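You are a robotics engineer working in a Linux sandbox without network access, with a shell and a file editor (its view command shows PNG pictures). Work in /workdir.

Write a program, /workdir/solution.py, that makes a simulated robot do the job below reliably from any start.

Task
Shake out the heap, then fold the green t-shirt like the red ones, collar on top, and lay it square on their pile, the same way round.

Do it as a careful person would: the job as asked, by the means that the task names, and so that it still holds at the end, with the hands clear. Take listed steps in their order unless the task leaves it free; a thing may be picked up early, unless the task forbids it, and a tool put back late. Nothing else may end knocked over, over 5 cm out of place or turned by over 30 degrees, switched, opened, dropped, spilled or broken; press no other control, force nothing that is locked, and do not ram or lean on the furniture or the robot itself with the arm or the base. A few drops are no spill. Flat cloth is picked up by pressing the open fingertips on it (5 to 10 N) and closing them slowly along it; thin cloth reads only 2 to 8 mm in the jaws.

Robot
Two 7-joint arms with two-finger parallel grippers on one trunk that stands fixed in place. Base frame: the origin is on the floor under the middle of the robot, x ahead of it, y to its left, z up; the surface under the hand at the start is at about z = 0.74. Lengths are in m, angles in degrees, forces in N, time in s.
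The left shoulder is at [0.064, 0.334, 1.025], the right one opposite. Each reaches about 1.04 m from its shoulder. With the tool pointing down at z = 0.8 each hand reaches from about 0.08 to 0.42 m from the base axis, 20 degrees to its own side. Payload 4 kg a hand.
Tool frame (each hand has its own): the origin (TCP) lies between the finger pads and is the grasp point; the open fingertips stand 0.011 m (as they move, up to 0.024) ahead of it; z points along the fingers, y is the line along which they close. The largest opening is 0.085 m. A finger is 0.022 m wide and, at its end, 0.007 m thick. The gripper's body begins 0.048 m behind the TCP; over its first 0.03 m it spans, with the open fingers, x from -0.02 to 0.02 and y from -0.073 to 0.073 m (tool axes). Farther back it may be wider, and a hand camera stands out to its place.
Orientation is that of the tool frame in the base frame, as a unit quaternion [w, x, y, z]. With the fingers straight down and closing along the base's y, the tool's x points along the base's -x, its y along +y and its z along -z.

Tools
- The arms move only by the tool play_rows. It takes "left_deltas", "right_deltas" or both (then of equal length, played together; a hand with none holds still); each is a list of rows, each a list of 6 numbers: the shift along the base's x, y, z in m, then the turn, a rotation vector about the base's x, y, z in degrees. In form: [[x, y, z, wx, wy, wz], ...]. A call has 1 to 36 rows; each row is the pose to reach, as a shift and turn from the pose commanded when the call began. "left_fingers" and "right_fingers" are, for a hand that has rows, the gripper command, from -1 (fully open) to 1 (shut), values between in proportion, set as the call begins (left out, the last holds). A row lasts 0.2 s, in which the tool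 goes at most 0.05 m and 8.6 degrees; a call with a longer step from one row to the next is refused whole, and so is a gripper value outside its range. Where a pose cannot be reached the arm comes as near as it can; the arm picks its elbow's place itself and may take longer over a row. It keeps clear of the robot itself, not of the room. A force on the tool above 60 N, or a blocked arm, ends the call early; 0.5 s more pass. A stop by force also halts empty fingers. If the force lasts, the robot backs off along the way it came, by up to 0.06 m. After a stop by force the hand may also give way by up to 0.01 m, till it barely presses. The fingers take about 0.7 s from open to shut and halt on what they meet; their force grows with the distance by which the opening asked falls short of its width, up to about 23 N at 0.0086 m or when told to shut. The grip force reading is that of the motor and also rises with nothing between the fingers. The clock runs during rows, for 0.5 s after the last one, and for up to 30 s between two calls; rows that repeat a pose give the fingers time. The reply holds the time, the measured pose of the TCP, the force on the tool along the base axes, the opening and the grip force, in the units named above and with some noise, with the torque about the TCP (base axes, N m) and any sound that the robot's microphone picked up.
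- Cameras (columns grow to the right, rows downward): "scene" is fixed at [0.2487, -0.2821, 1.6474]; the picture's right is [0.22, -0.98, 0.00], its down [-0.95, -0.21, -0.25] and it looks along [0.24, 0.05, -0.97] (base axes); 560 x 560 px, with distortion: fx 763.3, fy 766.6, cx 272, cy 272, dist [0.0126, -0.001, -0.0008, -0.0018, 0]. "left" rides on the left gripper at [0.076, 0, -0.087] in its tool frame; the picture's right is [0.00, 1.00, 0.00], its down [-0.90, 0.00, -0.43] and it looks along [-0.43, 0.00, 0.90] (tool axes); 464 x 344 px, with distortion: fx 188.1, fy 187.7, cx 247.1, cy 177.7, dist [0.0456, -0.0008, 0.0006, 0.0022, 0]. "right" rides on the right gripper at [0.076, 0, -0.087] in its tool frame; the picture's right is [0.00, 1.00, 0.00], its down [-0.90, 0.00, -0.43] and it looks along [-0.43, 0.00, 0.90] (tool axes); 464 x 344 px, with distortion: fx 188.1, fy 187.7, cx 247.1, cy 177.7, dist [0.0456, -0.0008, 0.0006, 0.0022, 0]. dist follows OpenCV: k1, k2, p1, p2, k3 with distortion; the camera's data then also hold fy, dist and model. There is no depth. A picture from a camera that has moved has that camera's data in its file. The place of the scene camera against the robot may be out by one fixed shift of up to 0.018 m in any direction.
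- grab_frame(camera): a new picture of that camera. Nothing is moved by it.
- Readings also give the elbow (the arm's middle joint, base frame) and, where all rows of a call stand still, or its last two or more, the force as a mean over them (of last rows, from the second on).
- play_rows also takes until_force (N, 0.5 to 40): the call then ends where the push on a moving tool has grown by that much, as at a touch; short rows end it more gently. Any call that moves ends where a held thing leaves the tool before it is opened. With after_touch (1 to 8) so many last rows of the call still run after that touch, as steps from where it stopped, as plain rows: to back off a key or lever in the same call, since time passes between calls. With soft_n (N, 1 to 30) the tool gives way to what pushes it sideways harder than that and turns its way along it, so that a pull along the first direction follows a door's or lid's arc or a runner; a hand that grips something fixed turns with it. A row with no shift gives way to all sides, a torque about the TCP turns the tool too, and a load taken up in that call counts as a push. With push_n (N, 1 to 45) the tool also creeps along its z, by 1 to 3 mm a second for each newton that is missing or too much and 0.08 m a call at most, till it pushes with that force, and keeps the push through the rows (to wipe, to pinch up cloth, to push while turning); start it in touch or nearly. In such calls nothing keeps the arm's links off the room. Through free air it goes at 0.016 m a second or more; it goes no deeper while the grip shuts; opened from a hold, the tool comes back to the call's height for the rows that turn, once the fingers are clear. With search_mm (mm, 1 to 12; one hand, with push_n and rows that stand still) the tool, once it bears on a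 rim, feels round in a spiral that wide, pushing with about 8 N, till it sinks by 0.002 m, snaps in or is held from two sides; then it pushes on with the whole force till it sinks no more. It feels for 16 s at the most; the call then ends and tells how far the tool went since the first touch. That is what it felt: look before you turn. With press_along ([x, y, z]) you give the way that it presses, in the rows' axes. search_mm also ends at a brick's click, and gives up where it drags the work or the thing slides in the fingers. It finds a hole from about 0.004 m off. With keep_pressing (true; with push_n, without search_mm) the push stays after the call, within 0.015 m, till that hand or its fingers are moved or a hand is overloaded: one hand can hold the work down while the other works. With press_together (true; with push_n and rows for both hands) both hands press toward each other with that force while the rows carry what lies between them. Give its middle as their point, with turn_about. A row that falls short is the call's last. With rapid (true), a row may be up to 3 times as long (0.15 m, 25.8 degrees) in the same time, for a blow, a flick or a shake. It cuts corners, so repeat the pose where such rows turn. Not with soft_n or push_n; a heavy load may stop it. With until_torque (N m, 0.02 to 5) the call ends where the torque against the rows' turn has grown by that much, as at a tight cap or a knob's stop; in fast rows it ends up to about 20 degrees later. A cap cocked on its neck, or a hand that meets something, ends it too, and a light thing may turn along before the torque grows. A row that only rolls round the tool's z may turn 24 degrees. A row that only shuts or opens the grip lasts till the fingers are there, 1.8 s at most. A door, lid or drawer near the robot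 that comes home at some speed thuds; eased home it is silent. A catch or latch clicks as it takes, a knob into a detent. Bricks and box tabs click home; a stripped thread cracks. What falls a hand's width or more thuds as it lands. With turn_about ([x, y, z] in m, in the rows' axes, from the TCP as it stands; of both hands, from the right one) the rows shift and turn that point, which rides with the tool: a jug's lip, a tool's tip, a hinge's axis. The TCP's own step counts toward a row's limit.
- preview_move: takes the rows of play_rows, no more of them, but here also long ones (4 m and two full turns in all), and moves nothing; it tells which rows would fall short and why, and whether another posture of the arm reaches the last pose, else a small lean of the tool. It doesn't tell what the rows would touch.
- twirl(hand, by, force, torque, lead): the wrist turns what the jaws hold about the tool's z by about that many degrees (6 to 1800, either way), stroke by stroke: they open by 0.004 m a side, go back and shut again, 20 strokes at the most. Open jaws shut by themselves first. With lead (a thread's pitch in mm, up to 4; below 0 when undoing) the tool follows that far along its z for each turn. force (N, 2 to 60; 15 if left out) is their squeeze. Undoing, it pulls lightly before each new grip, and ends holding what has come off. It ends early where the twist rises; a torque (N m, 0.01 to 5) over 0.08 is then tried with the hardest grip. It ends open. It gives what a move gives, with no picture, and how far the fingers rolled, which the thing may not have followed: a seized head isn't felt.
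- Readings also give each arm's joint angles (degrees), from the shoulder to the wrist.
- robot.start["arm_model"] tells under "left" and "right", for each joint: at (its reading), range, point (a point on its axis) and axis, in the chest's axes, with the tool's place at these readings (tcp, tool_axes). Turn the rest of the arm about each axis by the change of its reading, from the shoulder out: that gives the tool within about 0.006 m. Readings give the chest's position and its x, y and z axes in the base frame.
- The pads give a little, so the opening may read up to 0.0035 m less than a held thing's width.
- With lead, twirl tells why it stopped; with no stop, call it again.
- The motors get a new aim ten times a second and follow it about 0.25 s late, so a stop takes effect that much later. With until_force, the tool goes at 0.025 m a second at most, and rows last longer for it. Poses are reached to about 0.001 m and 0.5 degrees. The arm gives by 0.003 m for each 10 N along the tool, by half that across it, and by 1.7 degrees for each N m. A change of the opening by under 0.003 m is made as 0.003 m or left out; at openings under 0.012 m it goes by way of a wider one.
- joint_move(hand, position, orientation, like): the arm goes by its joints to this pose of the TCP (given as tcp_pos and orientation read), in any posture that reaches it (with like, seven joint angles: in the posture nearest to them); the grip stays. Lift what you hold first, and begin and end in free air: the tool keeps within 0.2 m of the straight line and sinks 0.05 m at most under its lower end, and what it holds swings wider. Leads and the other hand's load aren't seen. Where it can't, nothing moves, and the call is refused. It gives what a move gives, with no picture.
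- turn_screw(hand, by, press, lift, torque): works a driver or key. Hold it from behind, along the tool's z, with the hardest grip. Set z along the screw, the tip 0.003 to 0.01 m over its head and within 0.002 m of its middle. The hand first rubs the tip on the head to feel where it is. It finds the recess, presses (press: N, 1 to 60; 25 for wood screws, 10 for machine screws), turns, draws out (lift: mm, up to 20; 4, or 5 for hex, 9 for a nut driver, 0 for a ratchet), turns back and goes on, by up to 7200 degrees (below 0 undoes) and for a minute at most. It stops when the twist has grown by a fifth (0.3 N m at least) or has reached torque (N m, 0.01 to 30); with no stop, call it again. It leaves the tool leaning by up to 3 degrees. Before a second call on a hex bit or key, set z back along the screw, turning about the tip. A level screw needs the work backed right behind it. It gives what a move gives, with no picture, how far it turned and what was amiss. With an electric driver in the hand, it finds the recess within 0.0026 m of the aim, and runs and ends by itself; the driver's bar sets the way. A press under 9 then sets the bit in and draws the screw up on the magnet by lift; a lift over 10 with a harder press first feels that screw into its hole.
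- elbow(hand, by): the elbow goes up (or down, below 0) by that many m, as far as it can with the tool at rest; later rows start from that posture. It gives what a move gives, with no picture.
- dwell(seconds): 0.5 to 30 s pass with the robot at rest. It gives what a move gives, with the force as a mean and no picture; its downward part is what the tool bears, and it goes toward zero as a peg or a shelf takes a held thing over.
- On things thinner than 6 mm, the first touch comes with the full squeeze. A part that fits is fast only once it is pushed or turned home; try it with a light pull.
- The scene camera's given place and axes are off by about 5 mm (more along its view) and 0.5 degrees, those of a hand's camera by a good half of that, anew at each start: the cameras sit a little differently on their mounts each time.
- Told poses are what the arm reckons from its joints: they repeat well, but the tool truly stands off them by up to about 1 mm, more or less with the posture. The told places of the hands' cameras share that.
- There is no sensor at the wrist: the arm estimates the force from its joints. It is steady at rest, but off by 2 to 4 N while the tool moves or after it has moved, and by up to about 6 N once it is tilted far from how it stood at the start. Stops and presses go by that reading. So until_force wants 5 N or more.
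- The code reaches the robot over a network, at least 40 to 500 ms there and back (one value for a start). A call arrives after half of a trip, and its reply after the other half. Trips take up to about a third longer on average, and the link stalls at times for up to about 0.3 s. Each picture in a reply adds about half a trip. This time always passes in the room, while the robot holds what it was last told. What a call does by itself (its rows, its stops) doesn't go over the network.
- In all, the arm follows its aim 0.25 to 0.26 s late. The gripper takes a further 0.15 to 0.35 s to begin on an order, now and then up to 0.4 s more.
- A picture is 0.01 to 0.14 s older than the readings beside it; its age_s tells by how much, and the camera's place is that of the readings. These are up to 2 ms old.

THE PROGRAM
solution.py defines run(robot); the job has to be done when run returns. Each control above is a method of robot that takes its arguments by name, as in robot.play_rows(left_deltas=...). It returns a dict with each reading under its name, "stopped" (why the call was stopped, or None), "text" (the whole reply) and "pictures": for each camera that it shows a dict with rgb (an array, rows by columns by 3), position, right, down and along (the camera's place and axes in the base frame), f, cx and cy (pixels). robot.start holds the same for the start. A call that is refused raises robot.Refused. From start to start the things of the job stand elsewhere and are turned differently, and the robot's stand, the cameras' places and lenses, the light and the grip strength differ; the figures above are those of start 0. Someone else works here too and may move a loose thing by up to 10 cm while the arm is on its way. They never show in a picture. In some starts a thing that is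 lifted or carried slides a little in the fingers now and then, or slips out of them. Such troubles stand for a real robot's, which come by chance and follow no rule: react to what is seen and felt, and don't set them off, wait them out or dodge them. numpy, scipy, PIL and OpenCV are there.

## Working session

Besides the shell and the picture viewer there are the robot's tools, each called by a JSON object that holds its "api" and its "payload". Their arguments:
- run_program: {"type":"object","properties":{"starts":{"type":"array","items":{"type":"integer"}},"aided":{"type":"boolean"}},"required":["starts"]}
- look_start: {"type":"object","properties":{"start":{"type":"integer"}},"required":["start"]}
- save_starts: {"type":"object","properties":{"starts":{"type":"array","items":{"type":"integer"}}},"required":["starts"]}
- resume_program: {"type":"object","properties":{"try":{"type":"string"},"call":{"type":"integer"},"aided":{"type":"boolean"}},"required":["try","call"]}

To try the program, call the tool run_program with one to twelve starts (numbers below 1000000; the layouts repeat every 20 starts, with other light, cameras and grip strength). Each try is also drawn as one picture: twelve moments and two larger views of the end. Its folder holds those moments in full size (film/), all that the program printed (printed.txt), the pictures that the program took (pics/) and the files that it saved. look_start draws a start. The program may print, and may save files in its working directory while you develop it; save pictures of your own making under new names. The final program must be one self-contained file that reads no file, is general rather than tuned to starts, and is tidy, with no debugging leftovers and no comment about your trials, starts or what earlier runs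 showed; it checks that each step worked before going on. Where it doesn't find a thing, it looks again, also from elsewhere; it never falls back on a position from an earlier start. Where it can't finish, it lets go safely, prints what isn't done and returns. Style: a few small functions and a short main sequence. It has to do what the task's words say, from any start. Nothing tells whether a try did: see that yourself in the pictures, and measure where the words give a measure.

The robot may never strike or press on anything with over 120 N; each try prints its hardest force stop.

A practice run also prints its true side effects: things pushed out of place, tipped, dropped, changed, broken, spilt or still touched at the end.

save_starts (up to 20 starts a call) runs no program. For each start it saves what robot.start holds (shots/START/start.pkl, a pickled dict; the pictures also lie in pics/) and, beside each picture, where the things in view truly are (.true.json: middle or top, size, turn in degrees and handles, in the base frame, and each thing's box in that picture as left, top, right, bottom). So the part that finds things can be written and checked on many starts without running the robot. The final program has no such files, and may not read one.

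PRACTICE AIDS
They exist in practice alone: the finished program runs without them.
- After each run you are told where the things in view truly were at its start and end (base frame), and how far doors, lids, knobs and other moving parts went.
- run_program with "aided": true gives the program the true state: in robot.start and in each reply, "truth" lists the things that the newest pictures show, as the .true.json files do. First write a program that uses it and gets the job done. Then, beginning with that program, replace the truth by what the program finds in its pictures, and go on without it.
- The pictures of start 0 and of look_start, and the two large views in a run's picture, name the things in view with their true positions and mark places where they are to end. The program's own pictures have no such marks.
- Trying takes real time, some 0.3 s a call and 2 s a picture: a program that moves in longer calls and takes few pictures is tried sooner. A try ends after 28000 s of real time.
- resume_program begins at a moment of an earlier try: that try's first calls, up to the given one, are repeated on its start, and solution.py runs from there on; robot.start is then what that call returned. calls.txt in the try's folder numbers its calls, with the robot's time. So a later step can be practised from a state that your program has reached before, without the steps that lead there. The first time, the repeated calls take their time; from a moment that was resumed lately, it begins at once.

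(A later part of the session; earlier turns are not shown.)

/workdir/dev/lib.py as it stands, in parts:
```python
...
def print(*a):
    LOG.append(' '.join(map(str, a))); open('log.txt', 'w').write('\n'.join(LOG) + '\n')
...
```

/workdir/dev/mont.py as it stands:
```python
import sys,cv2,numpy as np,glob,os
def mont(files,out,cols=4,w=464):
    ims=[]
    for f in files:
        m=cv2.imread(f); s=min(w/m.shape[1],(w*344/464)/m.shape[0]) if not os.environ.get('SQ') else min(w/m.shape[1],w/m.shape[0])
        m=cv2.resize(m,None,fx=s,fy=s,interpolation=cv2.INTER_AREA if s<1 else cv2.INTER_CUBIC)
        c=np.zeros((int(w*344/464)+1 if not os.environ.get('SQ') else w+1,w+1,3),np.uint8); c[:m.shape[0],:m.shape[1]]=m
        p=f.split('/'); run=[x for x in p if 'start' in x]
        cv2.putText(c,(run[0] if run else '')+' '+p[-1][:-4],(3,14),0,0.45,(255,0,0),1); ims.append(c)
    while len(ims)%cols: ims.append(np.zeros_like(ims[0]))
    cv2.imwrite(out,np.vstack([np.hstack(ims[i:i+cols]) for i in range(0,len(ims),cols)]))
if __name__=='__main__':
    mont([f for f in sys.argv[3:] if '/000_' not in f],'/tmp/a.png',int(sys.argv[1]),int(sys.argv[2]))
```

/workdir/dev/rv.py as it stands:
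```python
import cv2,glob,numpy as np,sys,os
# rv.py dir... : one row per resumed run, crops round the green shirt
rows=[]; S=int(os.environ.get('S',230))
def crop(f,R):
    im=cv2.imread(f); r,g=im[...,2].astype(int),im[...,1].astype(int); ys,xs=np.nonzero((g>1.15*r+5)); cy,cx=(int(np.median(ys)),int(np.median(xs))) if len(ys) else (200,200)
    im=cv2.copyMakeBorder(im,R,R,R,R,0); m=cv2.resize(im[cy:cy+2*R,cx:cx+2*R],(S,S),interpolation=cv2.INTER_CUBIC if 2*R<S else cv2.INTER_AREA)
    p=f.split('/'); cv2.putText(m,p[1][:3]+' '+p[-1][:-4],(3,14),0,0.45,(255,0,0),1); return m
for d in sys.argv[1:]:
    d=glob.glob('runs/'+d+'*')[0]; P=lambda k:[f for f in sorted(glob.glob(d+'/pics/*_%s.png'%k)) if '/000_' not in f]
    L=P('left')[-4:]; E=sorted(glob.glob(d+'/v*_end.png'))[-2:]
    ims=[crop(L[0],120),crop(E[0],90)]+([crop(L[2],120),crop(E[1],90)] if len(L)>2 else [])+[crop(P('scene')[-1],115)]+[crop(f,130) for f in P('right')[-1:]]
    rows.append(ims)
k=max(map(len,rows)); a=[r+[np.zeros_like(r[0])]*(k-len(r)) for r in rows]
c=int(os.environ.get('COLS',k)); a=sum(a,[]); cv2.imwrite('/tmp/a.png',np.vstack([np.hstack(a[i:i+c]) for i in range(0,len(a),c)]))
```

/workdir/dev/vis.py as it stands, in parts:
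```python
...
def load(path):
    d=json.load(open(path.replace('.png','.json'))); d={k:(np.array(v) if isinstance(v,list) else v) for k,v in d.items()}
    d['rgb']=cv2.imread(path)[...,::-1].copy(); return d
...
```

{"api": "resume_program", "payload": {"try": "018_start3", "call": 66, "aided": true}}

```text
start 3: the program crashed; ended at 205 s after 29 calls; force stops 0; side effects: none; picture: runs/021_start3/film.png
truly, at the start (base frame, m): green t-shirt middle [0.491, -0.303, 0.77], its own corners (two of the hem, then the upper outer ends) [[0.562, -0.295, 0.742], [0.507, -0.301, 0.741], [0.455, -0.201, 0.741], [0.551, -0.378, 0.741]], the middle of its top edge [0.405, -0.276, 0.744], 20% lying open; folded red t-shirt middle [0.46, 0.074, 0.771], turned -97.0 degrees; folded red t-shirt middle [0.47, 0.071, 0.75], turned -99.0 degrees
truly, at the end (base frame, m): green t-shirt middle [0.445, 0.072, 0.793], its own corners (two of the hem, then the upper outer ends) [[0.535, 0.087, 0.783], [0.532, 0.038, 0.783], [0.48, 0.083, 0.787], [0.452, 0.059, 0.793]], the middle of its top edge [0.561, 0.07, 0.784], 30% lying open; folded red t-shirt middle [0.47, 0.071, 0.75], turned -99.0 degrees; address label middle [0.408, 0.36, 0.815], turned -90.0 degrees; label feeder middle [0.451, 0.36, 0.777], turned -90.0 degrees; shirt basket middle [0.792, 0.06, 0.782], turned -81.0 degrees
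truly, parts that move: red mailer right inner wall turns from 90 (shut) to 0 (open) degrees: 0 at the start, 0 to 0 on the way, 0 at the end; red mailer right wall top turns from 90 (shut) to 0 (open) degrees: 0 at the start, 0 to 0 on the way, 0 at the end; red mailer right outer wall turns from 90 (shut) to 0 (open) degrees: -0 at the start, -0 to -0 on the way, -0 at the end; red mailer right back ear turns from 90 (shut) to 0 (open) degrees: 0 at the start, 0 to 0 on the way, 0 at the end; red mailer right front ear turns from 90 (shut) to 0 (open) degrees: -0 at the start, -0 to -0 on the way, -0 at the end
Traceback (most recent call last):
  File "solution.py", line 622, in run
    arms.park({"left": rest("left")}); pat(arms, pile); result(arms, pile)
                                       ~~~^^^^^^^^^^^^
  File "solution.py", line 614, in pat
    arms.move({"right": [raised(q, 0.05)]}, 1, 0.06); arms.move({"right": [q]}); say(arms, "pat"); arms.move({"right": [raised(q, 0.05)]})
    ~~~~~~~~~^^^^^^^^^^^^^^^^^^^^^^^^^^^^^^^^^^^^^^^
  File "solution.py", line 149, in move
    raise Mishap(stopped or "an arm fell short")
<run_path>.Mishap: an arm fell short
```

```bash
cd /workdir; cat > dev/lg.sh <<'EOF'
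grep -v "^   truth\|^pressed\|^view\|^down\|^end" runs/$1*/log.txt | sed -E 's/\| ([lr]) \[[^]]*\] gap/\1/g; s/ F \[[^]]*\]//g; s/ real=[0-9]*//' | cut -c1-230
EOF
sh dev/lg.sh 021; python dev/mont.py 3 420 $(ls runs/021_start3/pics/*_left.png | sed -n '2p;4p') $(ls runs/021_start3/pics/*_scene.png | tail -2) $(ls runs/021_start3/pics/*_right.png | tail -1)  $(ls runs/021_start3/pics/*_left.png | tail -1)
```

```text
shut t=160.8 l 0.0067 r 0.0077
up t=162.6 l 0.0064 r 0.0072
  G hem [[44, 124, -39], [79, 80, 59]] slv [[15, 48, 8], [-12, 153, -41]] neck [104, 84, 62] top 151 open 0.18 cor [[-121, 146, -38], [-94, 57, 76], [118, 95, 116], [22, 197, -35]]
  R ([0, 0, -11], 0) ([10, -2, -32], -2)
  G hem [[71, 113, -30], [77, -34, 1]] slv [[21, 7, 7], [-15, 115, -40]] neck [103, -26, 1] top 27 open 0.37 cor [[-110, -109, -5], [100, -113, 15], [71, 113, -30], [-121, 115, -2]]
  R ([0, 0, -11], 0) ([10, -2, -32], -2)
result [ -8. -22.  -2.  46.]
shut t=185.0 l 0.0056 r 0.0072
up t=187.4 l 0.0056 r 0.0045
  G hem [[73, -74, 71], [75, -31, 4]] slv [[19, 9, 8], [-15, -37, 12]] neck [102, -110, 70] top 151 open 0.16 cor [[-111, -119, -16], [120, -128, 19], [75, -31, 4], [-105, -50, 6]]
  R ([0, 0, -11], 0) ([10, -2, -32], -2)
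  reset right [-40.   16.2 -11.7  84.3   3.3  79.9  -1.7] [-53.3, 18.4, -30.8, 83.8, 9.4, 80.5, -7.6]
  G hem [[73, 22, 1], [76, -27, 1]] slv [[19, 11, 5], [-6, -16, 11]] neck [101, 8, 2] top 34 open 0.3 cor [[-107, -103, 20], [92, -98, 13], [84, 90, 26], [-120, 78, 20]]
  R ([0, 0, -11], 0) ([10, -2, -32], -2)
result [-9. -9. -2. -2.]
  move ['right'] speed 1 miss 0.137 None [[17.8, 35.8, -40.3, 93.4, 25.6, 60.5, -76.9]] ls: cannot access 'runs/021_start3/pics/*_right.png': No such file or directory
```

View /tmp/a.png

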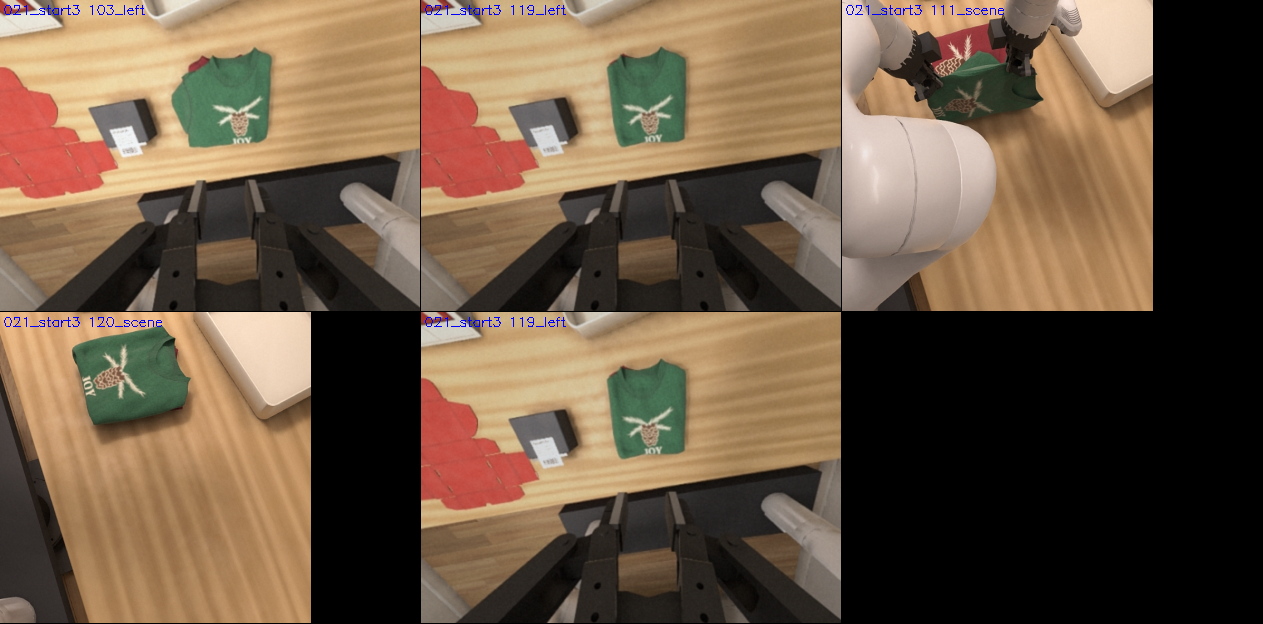

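```bash
cd /workdir; S=400 COLS=3 python dev/rv.py 021 2>&1 | tail -1; python - <<'EOF'
import cv2,numpy as np
d='runs/021_start3/'
a=cv2.resize(cv2.imread(d+'pics/120_scene.png')[10:230,120:360],None,fx=2.2,fy=2.2,interpolation=cv2.INTER_CUBIC)
b=cv2.resize(cv2.imread(d+'v02_end.png')[245:395,88:238],(484,484),interpolation=cv2.INTER_CUBIC)
c=cv2.resize(cv2.imread(d+'pics/112_left.png')[40:260,130:350],(484,484),interpolation=cv2.INTER_CUBIC)
cv2.imwrite('/tmp/a.png',np.hstack([a,b,c]))
EOF
```

```text
ValueError: all the input array dimensions except for the concatenation axis must match exactly, but along dimension 1, the array at index 0 has size 1200 and the array at index 1 has size 800
```

View /tmp/a.png

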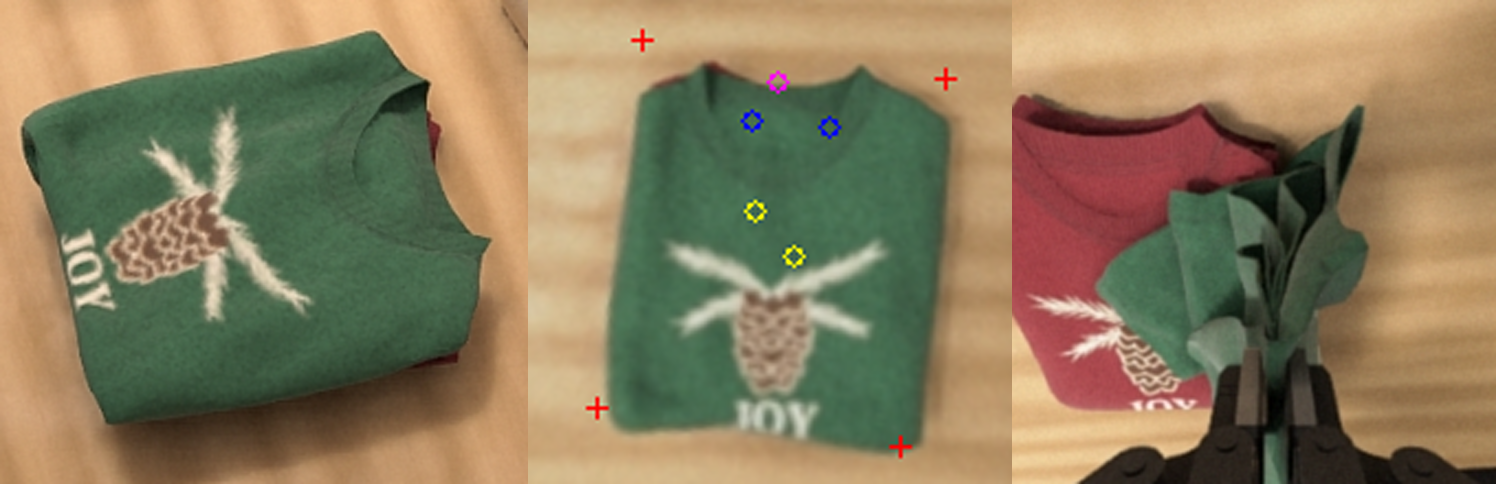

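```bash
cd /workdir; sed -E 's/ F \[[^]]*\]//g; s/ real=[0-9]*//' runs/018_start6/log.txt | grep -v "^   truth\|^view\|^pressed" | cut -c1-170 | head -30; sed -E 's/ F \[[^]]*\]//g; s/ real=[0-9]*//' runs/018_start12/log.txt | grep -v "^   truth\|^view\|^pressed" | cut -c1-170 | sed -n 4,14p; COLS=6 TO=6 python dev/tv.py 0.72 018 6,12 survey strip
```

```text
layout 6 6
{'mode': 0, 'alt': 2, 'limit': 125, 'any': 1}
  reset left [ 58.8  22.3  34.6  56.1 -13.6 100.7 -19.9] [45.5, 21.1, 10.5, 55.2, -4.0, 99.8, -27.0]
pile [0.49  0.029] 25.114835739135742 [0.208 0.175]
pile t=5.6 | l [0.431, 0.022, 0.42, 170.0, 3.0, -3.0] gap 0.0853 | r [0.483, -0.538, 0.248, 0.0, 0.0, 0.0] gap 0.0853
fit m0.17 o0.01 a0.028 top 0.00 hem 0.00 up 0 spreads 0 [ 0.286 -0.38 ] 6
shut t=18.3 | l [0.359, 0.12, 0.3, 130.0, -0.0, -0.0] gap 0.0853 | r [0.647, -0.367, 0.004, 98.0, 0.0, 0.0] gap 0.0032
strip 0.384973320219767 0.8703171782024828
shut t=39.8 | l [0.403, -0.469, 0.013, 97.0, 5.0, -38.0] gap 0.0000 | r [0.406, -0.853, 0.021, 98.0, 0.0, 0.0] gap 0.0027
MISHAP the cloth is not in the fingers
mishap t=39.8 | l [0.403, -0.469, 0.013, 97.0, 5.0, -38.0] gap 0.0000 | r [0.406, -0.853, 0.021, 98.0, 0.0, 0.0] gap 0.0027
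  reset right [-7.9 12.1  2.8 63.8 -0.7 99.5 10.5] [-32.0, 14.5, -32.3, 62.8, 8.5, 100.0, 2.8]
fit m0.24 o0.01 a0.048 top 0.55 hem 0.00 up 0 spreads 0 [ 0.509 -0.698] 168
shut t=62.0 | l [0.36, 0.12, 0.3, 130.0, 0.0, 0.0] gap 0.0400 | r [0.404, -0.852, 0.004, 89.0, -0.0, -1.0] gap 0.0065
strip 0.38286360869977343 0.880326868876337
shut t=90.0 | l [0.422, -0.47, 0.007, 94.0, 3.0, -42.0] gap 0.0032 | r [0.406, -0.852, 0.021, 90.0, 0.0, 0.0] gap 0.0060
fit m0.20 o0.01 a0.046 top 0.57 hem 0.00 up 0 spreads 0 [ 0.526 -0.614] 46
shut t=121.0 | l [0.648, -0.274, 0.006, 104.0, 9.0, -36.0] gap 0.0032 | r [0.502, -0.558, 0.003, 191.0, 0.0, -0.0] gap 0.0067
fit m0.34 o0.00 a0.102 top 0.85 hem 0.03 up 0 spreads 0 [ 0.434 -0.255] 289
pile t=3.3 | l [0.43, 0.022, 0.42, 170.0, 3.0, -3.0] gap 0.0851 | r [0.44, -0.594, 0.307, 0.0, 0.0, 0.0] gap 0.0851
  reset right [-16.7  12.2  -9.9  64.    2.4  99.1   7.9] [-31.1, 14.0, -30.7, 63.5, 7.9, 99.4, 2.8]
fit m0.16 o0.02 a0.027 top 0.00 hem 0.00 up 0 spreads 0 [ 0.367 -0.376] 55
shut t=20.3 | l [0.36, 0.12, 0.3, 130.0, -0.0, -0.0] gap 0.0851 | r [0.502, -0.257, 0.003, 97.0, 1.0, 0.0] gap 0.0040
strip 0.40480660947372415 0.938898411148047
  move ['left'] speed 0.8 miss 0.029 None [[41.1, 99.4, -50.7, 5.2, -24.1, 51.7, 91.5]] 
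shut t=43.5 | l [0.542, -0.47, 0.032, 81.0, -11.0, -70.0] gap 0.0000 | r [0.406, -0.853, 0.02, 97.0, -0.0, 0.0] gap 0.0040
MISHAP the cloth is not in the fingers
mishap t=43.5 | l [0.542, -0.47, 0.032, 81.0, -11.0, -70.0] gap 0.0000 | r [0.406, -0.853, 0.02, 97.0, -0.0, 0.0] gap 0.0040
  reset right [ 4.3 11.9 19.6 64.8 -4.6 98.9 13.5] [-31.6, 14.3, -31.6, 63.3, 8.2, 99.3, 2.4]
fit m0.20 o0.08 a0.056 top 0.01 hem 0.00 up 1 spreads 0 [ 0.29  -0.837] 72
```

View /tmp/a.png

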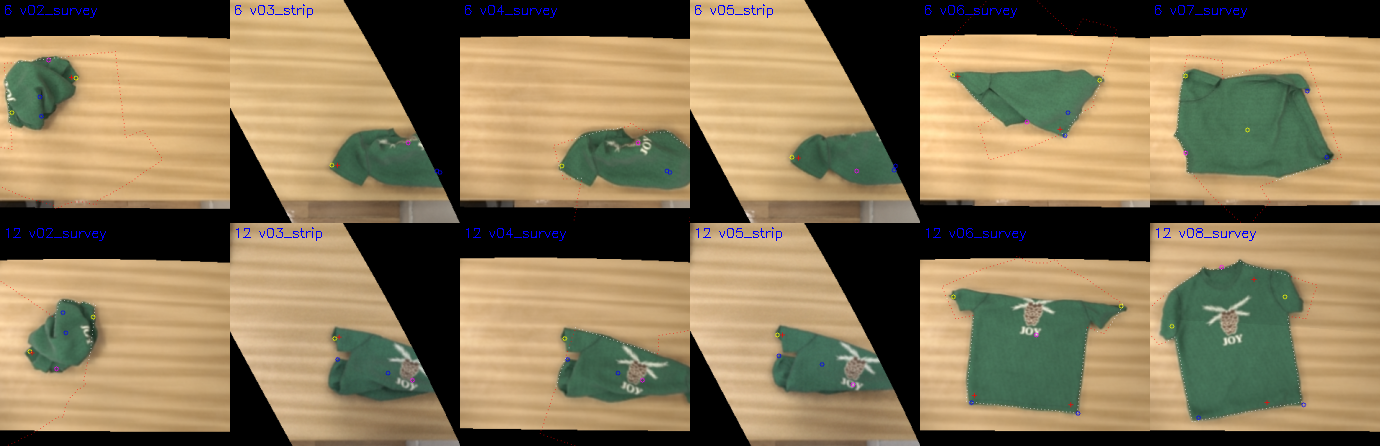

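```bash
cd /workdir; python - <<'EOF'
import re,glob,numpy as np,ast
rows=[]
for f in sorted(glob.glob('runs/01[5678]_start*/log.txt')):
    L=open(f).read().splitlines()
    for a,b in zip(L,L[1:]):
        if a.startswith('pressed') and b.startswith('shut'):
            P=re.findall(r'\| (.) (\[.*?\]) gap (\S+) F (\[.*?\])',a); Q=re.findall(r'\| (.) (\[.*?\]) gap (\S+) F (\[.*?\])',b)
            for p,q in zip(P,Q):
                if float(p[2])>0.02 and float(q[2])<0.012:
                    x,y=ast.literal_eval(p[1]),ast.literal_eval(q[1])
                    if y[2]<0.035: rows.append((f[5:16],p[0],np.hypot(*x[4:]),x[2]*1000,y[2]*1000,float(q[2])*1000,ast.literal_eval(p[3])[2],ast.literal_eval(q[3])[2]))
R=np.array([r[2:] for r in rows]); print(len(R))
for lo,hi in ((0,3),(3,15),(15,25),(25,35),(35,45),(45,55),(55,80)):
    m=(R[:,0]>=lo)&(R[:,0]<hi); print(lo,hi,m.sum(),'z pressed',np.percentile(R[m,1],[0,10,50,90,100]).round(),'z shut',np.percentile(R[m,2],[0,10,50,90,100]).round(),'F',np.percentile(R[m,4],[0,50,100]).round(1))
for r in rows:
    if r[5]<2.2 or r[4]>9.5: print(r[0],r[1],np.round(r[2:],1))
EOF
```

```text
340
0 3 174 z pressed [0. 1. 2. 3. 9.] z shut [0. 2. 3. 4. 7.] F [1.4 6.7 9. ]
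3 15 42 z pressed [-1.  1.  3.  4.  5.] z shut [1. 3. 4. 5. 7.] F [2.  6.2 8.1]
15 25 54 z pressed [2. 3. 4. 6. 9.] z shut [3. 4. 5. 7. 9.] F [1.9 6.  7.5]
25 35 16 z pressed [ 4.  5.  6.  8. 13.] z shut [ 5.  6.  7. 10. 12.] F [1.3 5.2 6.8]
35 45 36 z pressed [ 5.  6.  8. 11. 15.] z shut [ 6.  7.  9. 11. 13.] F [1.4 5.6 7. ]
45 55 17 z pressed [ 7.  8.  9. 10. 13.] z shut [ 8.  9. 10. 11. 12.] F [0.5 6.  7.4]
55 80 1 z pressed [33. 33. 33. 33. 33.] z shut [32. 32. 32. 32. 32.] F [-0.1 -0.1 -0.1]
015_start0/ l [54.8  9.  11.   4.3  6.8  7. ]
015_start1/ l [31.4  9.  10.   8.9  4.   6.5]
015_start11 l [47.   9.  10.   4.4  6.   7.1]
015_start11 r [ 0.  -0.  -0.   0.   8.7  7.4]
015_start2/ r [ 0.  -0.   1.   0.   8.9  7.3]
015_start3/ l [46.5  9.  10.   3.2  4.7  7.4]
015_start5/ l [51.8 10.  11.   5.2  6.8  6.7]
015_start5/ r [ 0.  -0.  -0.   0.   1.4  6.2]
015_start6/ l [44.7  9.  10.   4.7  5.   7.2]
015_start7/ l [42.3 11.  12.   3.7  6.3  6.9]
015_start7/ l [44.7 10.  11.   4.   5.1  6.7]
015_start7/ l [27.7 13.  12.   4.7  3.5  6.7]
015_start8/ l [50.5 10.  12.   2.7  5.6  6.1]
015_start8/ r [ 0.  -0.  -0.   0.   6.6  5.8]
015_start9/ l [44.9  9.  10.   6.   5.4  7.2]
016_start0/ l [52.8 10.  11.   5.3  5.8  7.9]
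016_start1/ l [42.4 10.  10.   3.5  6.7  7. ]
016_start1/ r [0.  1.  1.  0.  5.3 6.5]
016_start2/ l [50.9 13.  10.   5.9  0.5  7.5]
016_start3/ l [52.2  9.  10.   3.5  5.4  8. ]
016_start3/ r [0.  3.  2.  1.6 7.3 6.9]
016_start4/ l [12.   3.   5.   2.   6.9  6.8]
016_start4/ l [45.7 10.  10.   4.3  4.1  6.5]
016_start5/ l [41.6 11.  11.   5.2  5.1  6.9]
016_start5/ r [0.  1.  2.  1.5 7.  7.5]
016_start6/ l [18.4  3.   3.   2.   2.3  6.3]
016_start7/ l [54.6 11.  11.   3.1  6.2  6.4]
016_start7/ l [39.8 11.  11.   3.1  5.5  7.2]
016_start7/ r [0.  2.  2.  0.  7.5 7.1]
016_start8/ l [51.  10.  11.   3.2  6.3  7.2]
016_start8/ l [44.9 10.  11.   3.2  4.6  6.6]
016_start9/ l [42.4 11.  11.   6.8  5.9  6.7]
016_start9/ r [0.  1.  2.  2.  7.5 8. ]
016_start9/ l [23.2  5.   6.   2.   5.8  7.7]
018_start12 l [70.9 33.  32.   0.  -0.1  0.1]
018_start12 l [48.3  9.  10.   6.5  5.6  7. ]
018_start4/ l [41.8 10.  10.   4.3  5.6  7.5]
018_start6/ l [38.3 15.  13.   0.   3.4  3.3]
018_start7/ l [52.  10.  11.   3.7  6.5  7.5]
018_start8/ l [43.7 10.  10.   3.5  5.8  7.1]
018_start9/ l [40.  10.  10.   4.   6.3  6.2]
```

```bash
cd /workdir; grep -h "MISHAP" runs/*/log.txt | sort | uniq -c | sort -rn | head; grep -h "^  move" runs/01[5-8]*/log.txt | sed -E 's/\[\[.*//; s/miss [0-9.]+//' | sort | uniq -c | sort -rn | head; grep -l "MISHAP the cloth" runs/01[3-8]*/log.txt | while read f; do echo $f $(grep -B1 "MISHAP the cloth" $f | grep -v MISHAP | cut -c1-12 | tr '\n' ' '); done; python dev/mont.py 3 460 shots/0/pics/000_left.png runs/018_start13/pics/002_left.png runs/018_start9/pics/002_left.png runs/018_start7/pics/002_left.png; python - <<'EOF'
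import json,glob
S={}
for f in glob.glob('shots/*/pics/*.true.json'):
    for t in json.load(open(f))['things']:
        if 'shirt' in t['name'] and 'basket' not in t['name']: continue
        S.setdefault(t['name'],[]).append((t['centre'],t.get('foot_top_z',[0,0])[1]))
import numpy as np
for k,v in S.items(): c=np.array([a for a,b in v]); print(k,len(v),c.min(0),c.max(0),max(b for a,b in v))
EOF
```

```text
     25 MISHAP an arm fell short
     21 MISHAP the cloth is not in the fingers
      8 MISHAP the shirt's loose end is out of reach
      8 MISHAP end the cloth is not in the fingers
      6 MISHAP end an arm fell short
      1 MISHAP stopped in row 2 (left hand): the arm was blocked (arm near the other arm); the commanded pose is now the measured one
      1 MISHAP stopped in row 17 (left hand): the held thing left the tool; the commanded pose is now the measured one
      1 MISHAP stopped in row 11 (left hand): the held thing left the tool; the commanded pose is now the measured one
      1 MISHAP end stopped in row 5 (right hand): the held thing left the tool; the commanded pose is now the measured one
     13   move ['left', 'right'] speed 1.0  None 
      6   move ['left', 'right'] speed 2.2  None 
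      1   move ['left'] speed 2.2  None 
      1   move ['left'] speed 0.8  None 
      1   move ['left', 'right'] speed 1.0  stopped in row 5 (right hand): the held thing left the tool; the commanded pose is now the measured one 
      1   move ['left', 'right'] speed 1.0  stopped in row 2 (left hand): the arm was blocked (arm near the other arm); the commanded pose is now the measured one 
      1   move ['left', 'right'] speed 0.8  None 
      1   move ['left', 'right'] speed 0.7  None 
runs/018_start12/log.txt shut t=43.5
runs/018_start6/log.txt shut t=39.8
address label 45 [0.408 0.21  0.815] [0.508 0.36  0.815] 0.816
shirt basket 12 [ 0.78  -0.035  0.782] [0.844 0.08  0.782] 0.825
label feeder 39 [0.451 0.21  0.777] [0.551 0.31  0.777] 0.815[ WARN:0@0.023] global loadsave.cpp:275 findDecoder imread_('runs/018_start9/pics/002_left.png'): can't open/read file: check file path/integrity
Traceback (most recent call last):
  File "/workdir/dev/mont.py", line 13, in <module>
    mont([f for f in sys.argv[3:] if '/000_' not in f],'/tmp/a.png',int(sys.argv[1]),int(sys.argv[2]))
    ~~~~^^^^^^^^^^^^^^^^^^^^^^^^^^^^^^^^^^^^^^^^^^^^^^^^^^^^^^^^^^^^^^^^^^^^^^^^^^^^^^^^^^^^^^^^^^^^^^
  File "/workdir/dev/mont.py", line 5, in mont
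    m=cv2.imread(f); s=min(w/m.shape[1],(w*344/464)/m.shape[0]) if not os.environ.get('SQ') else min(w/m.shape[1],w/m.shape[0])
                             ^^^^^^^
AttributeError: 'NoneType' object has no attribute 'shape'
```

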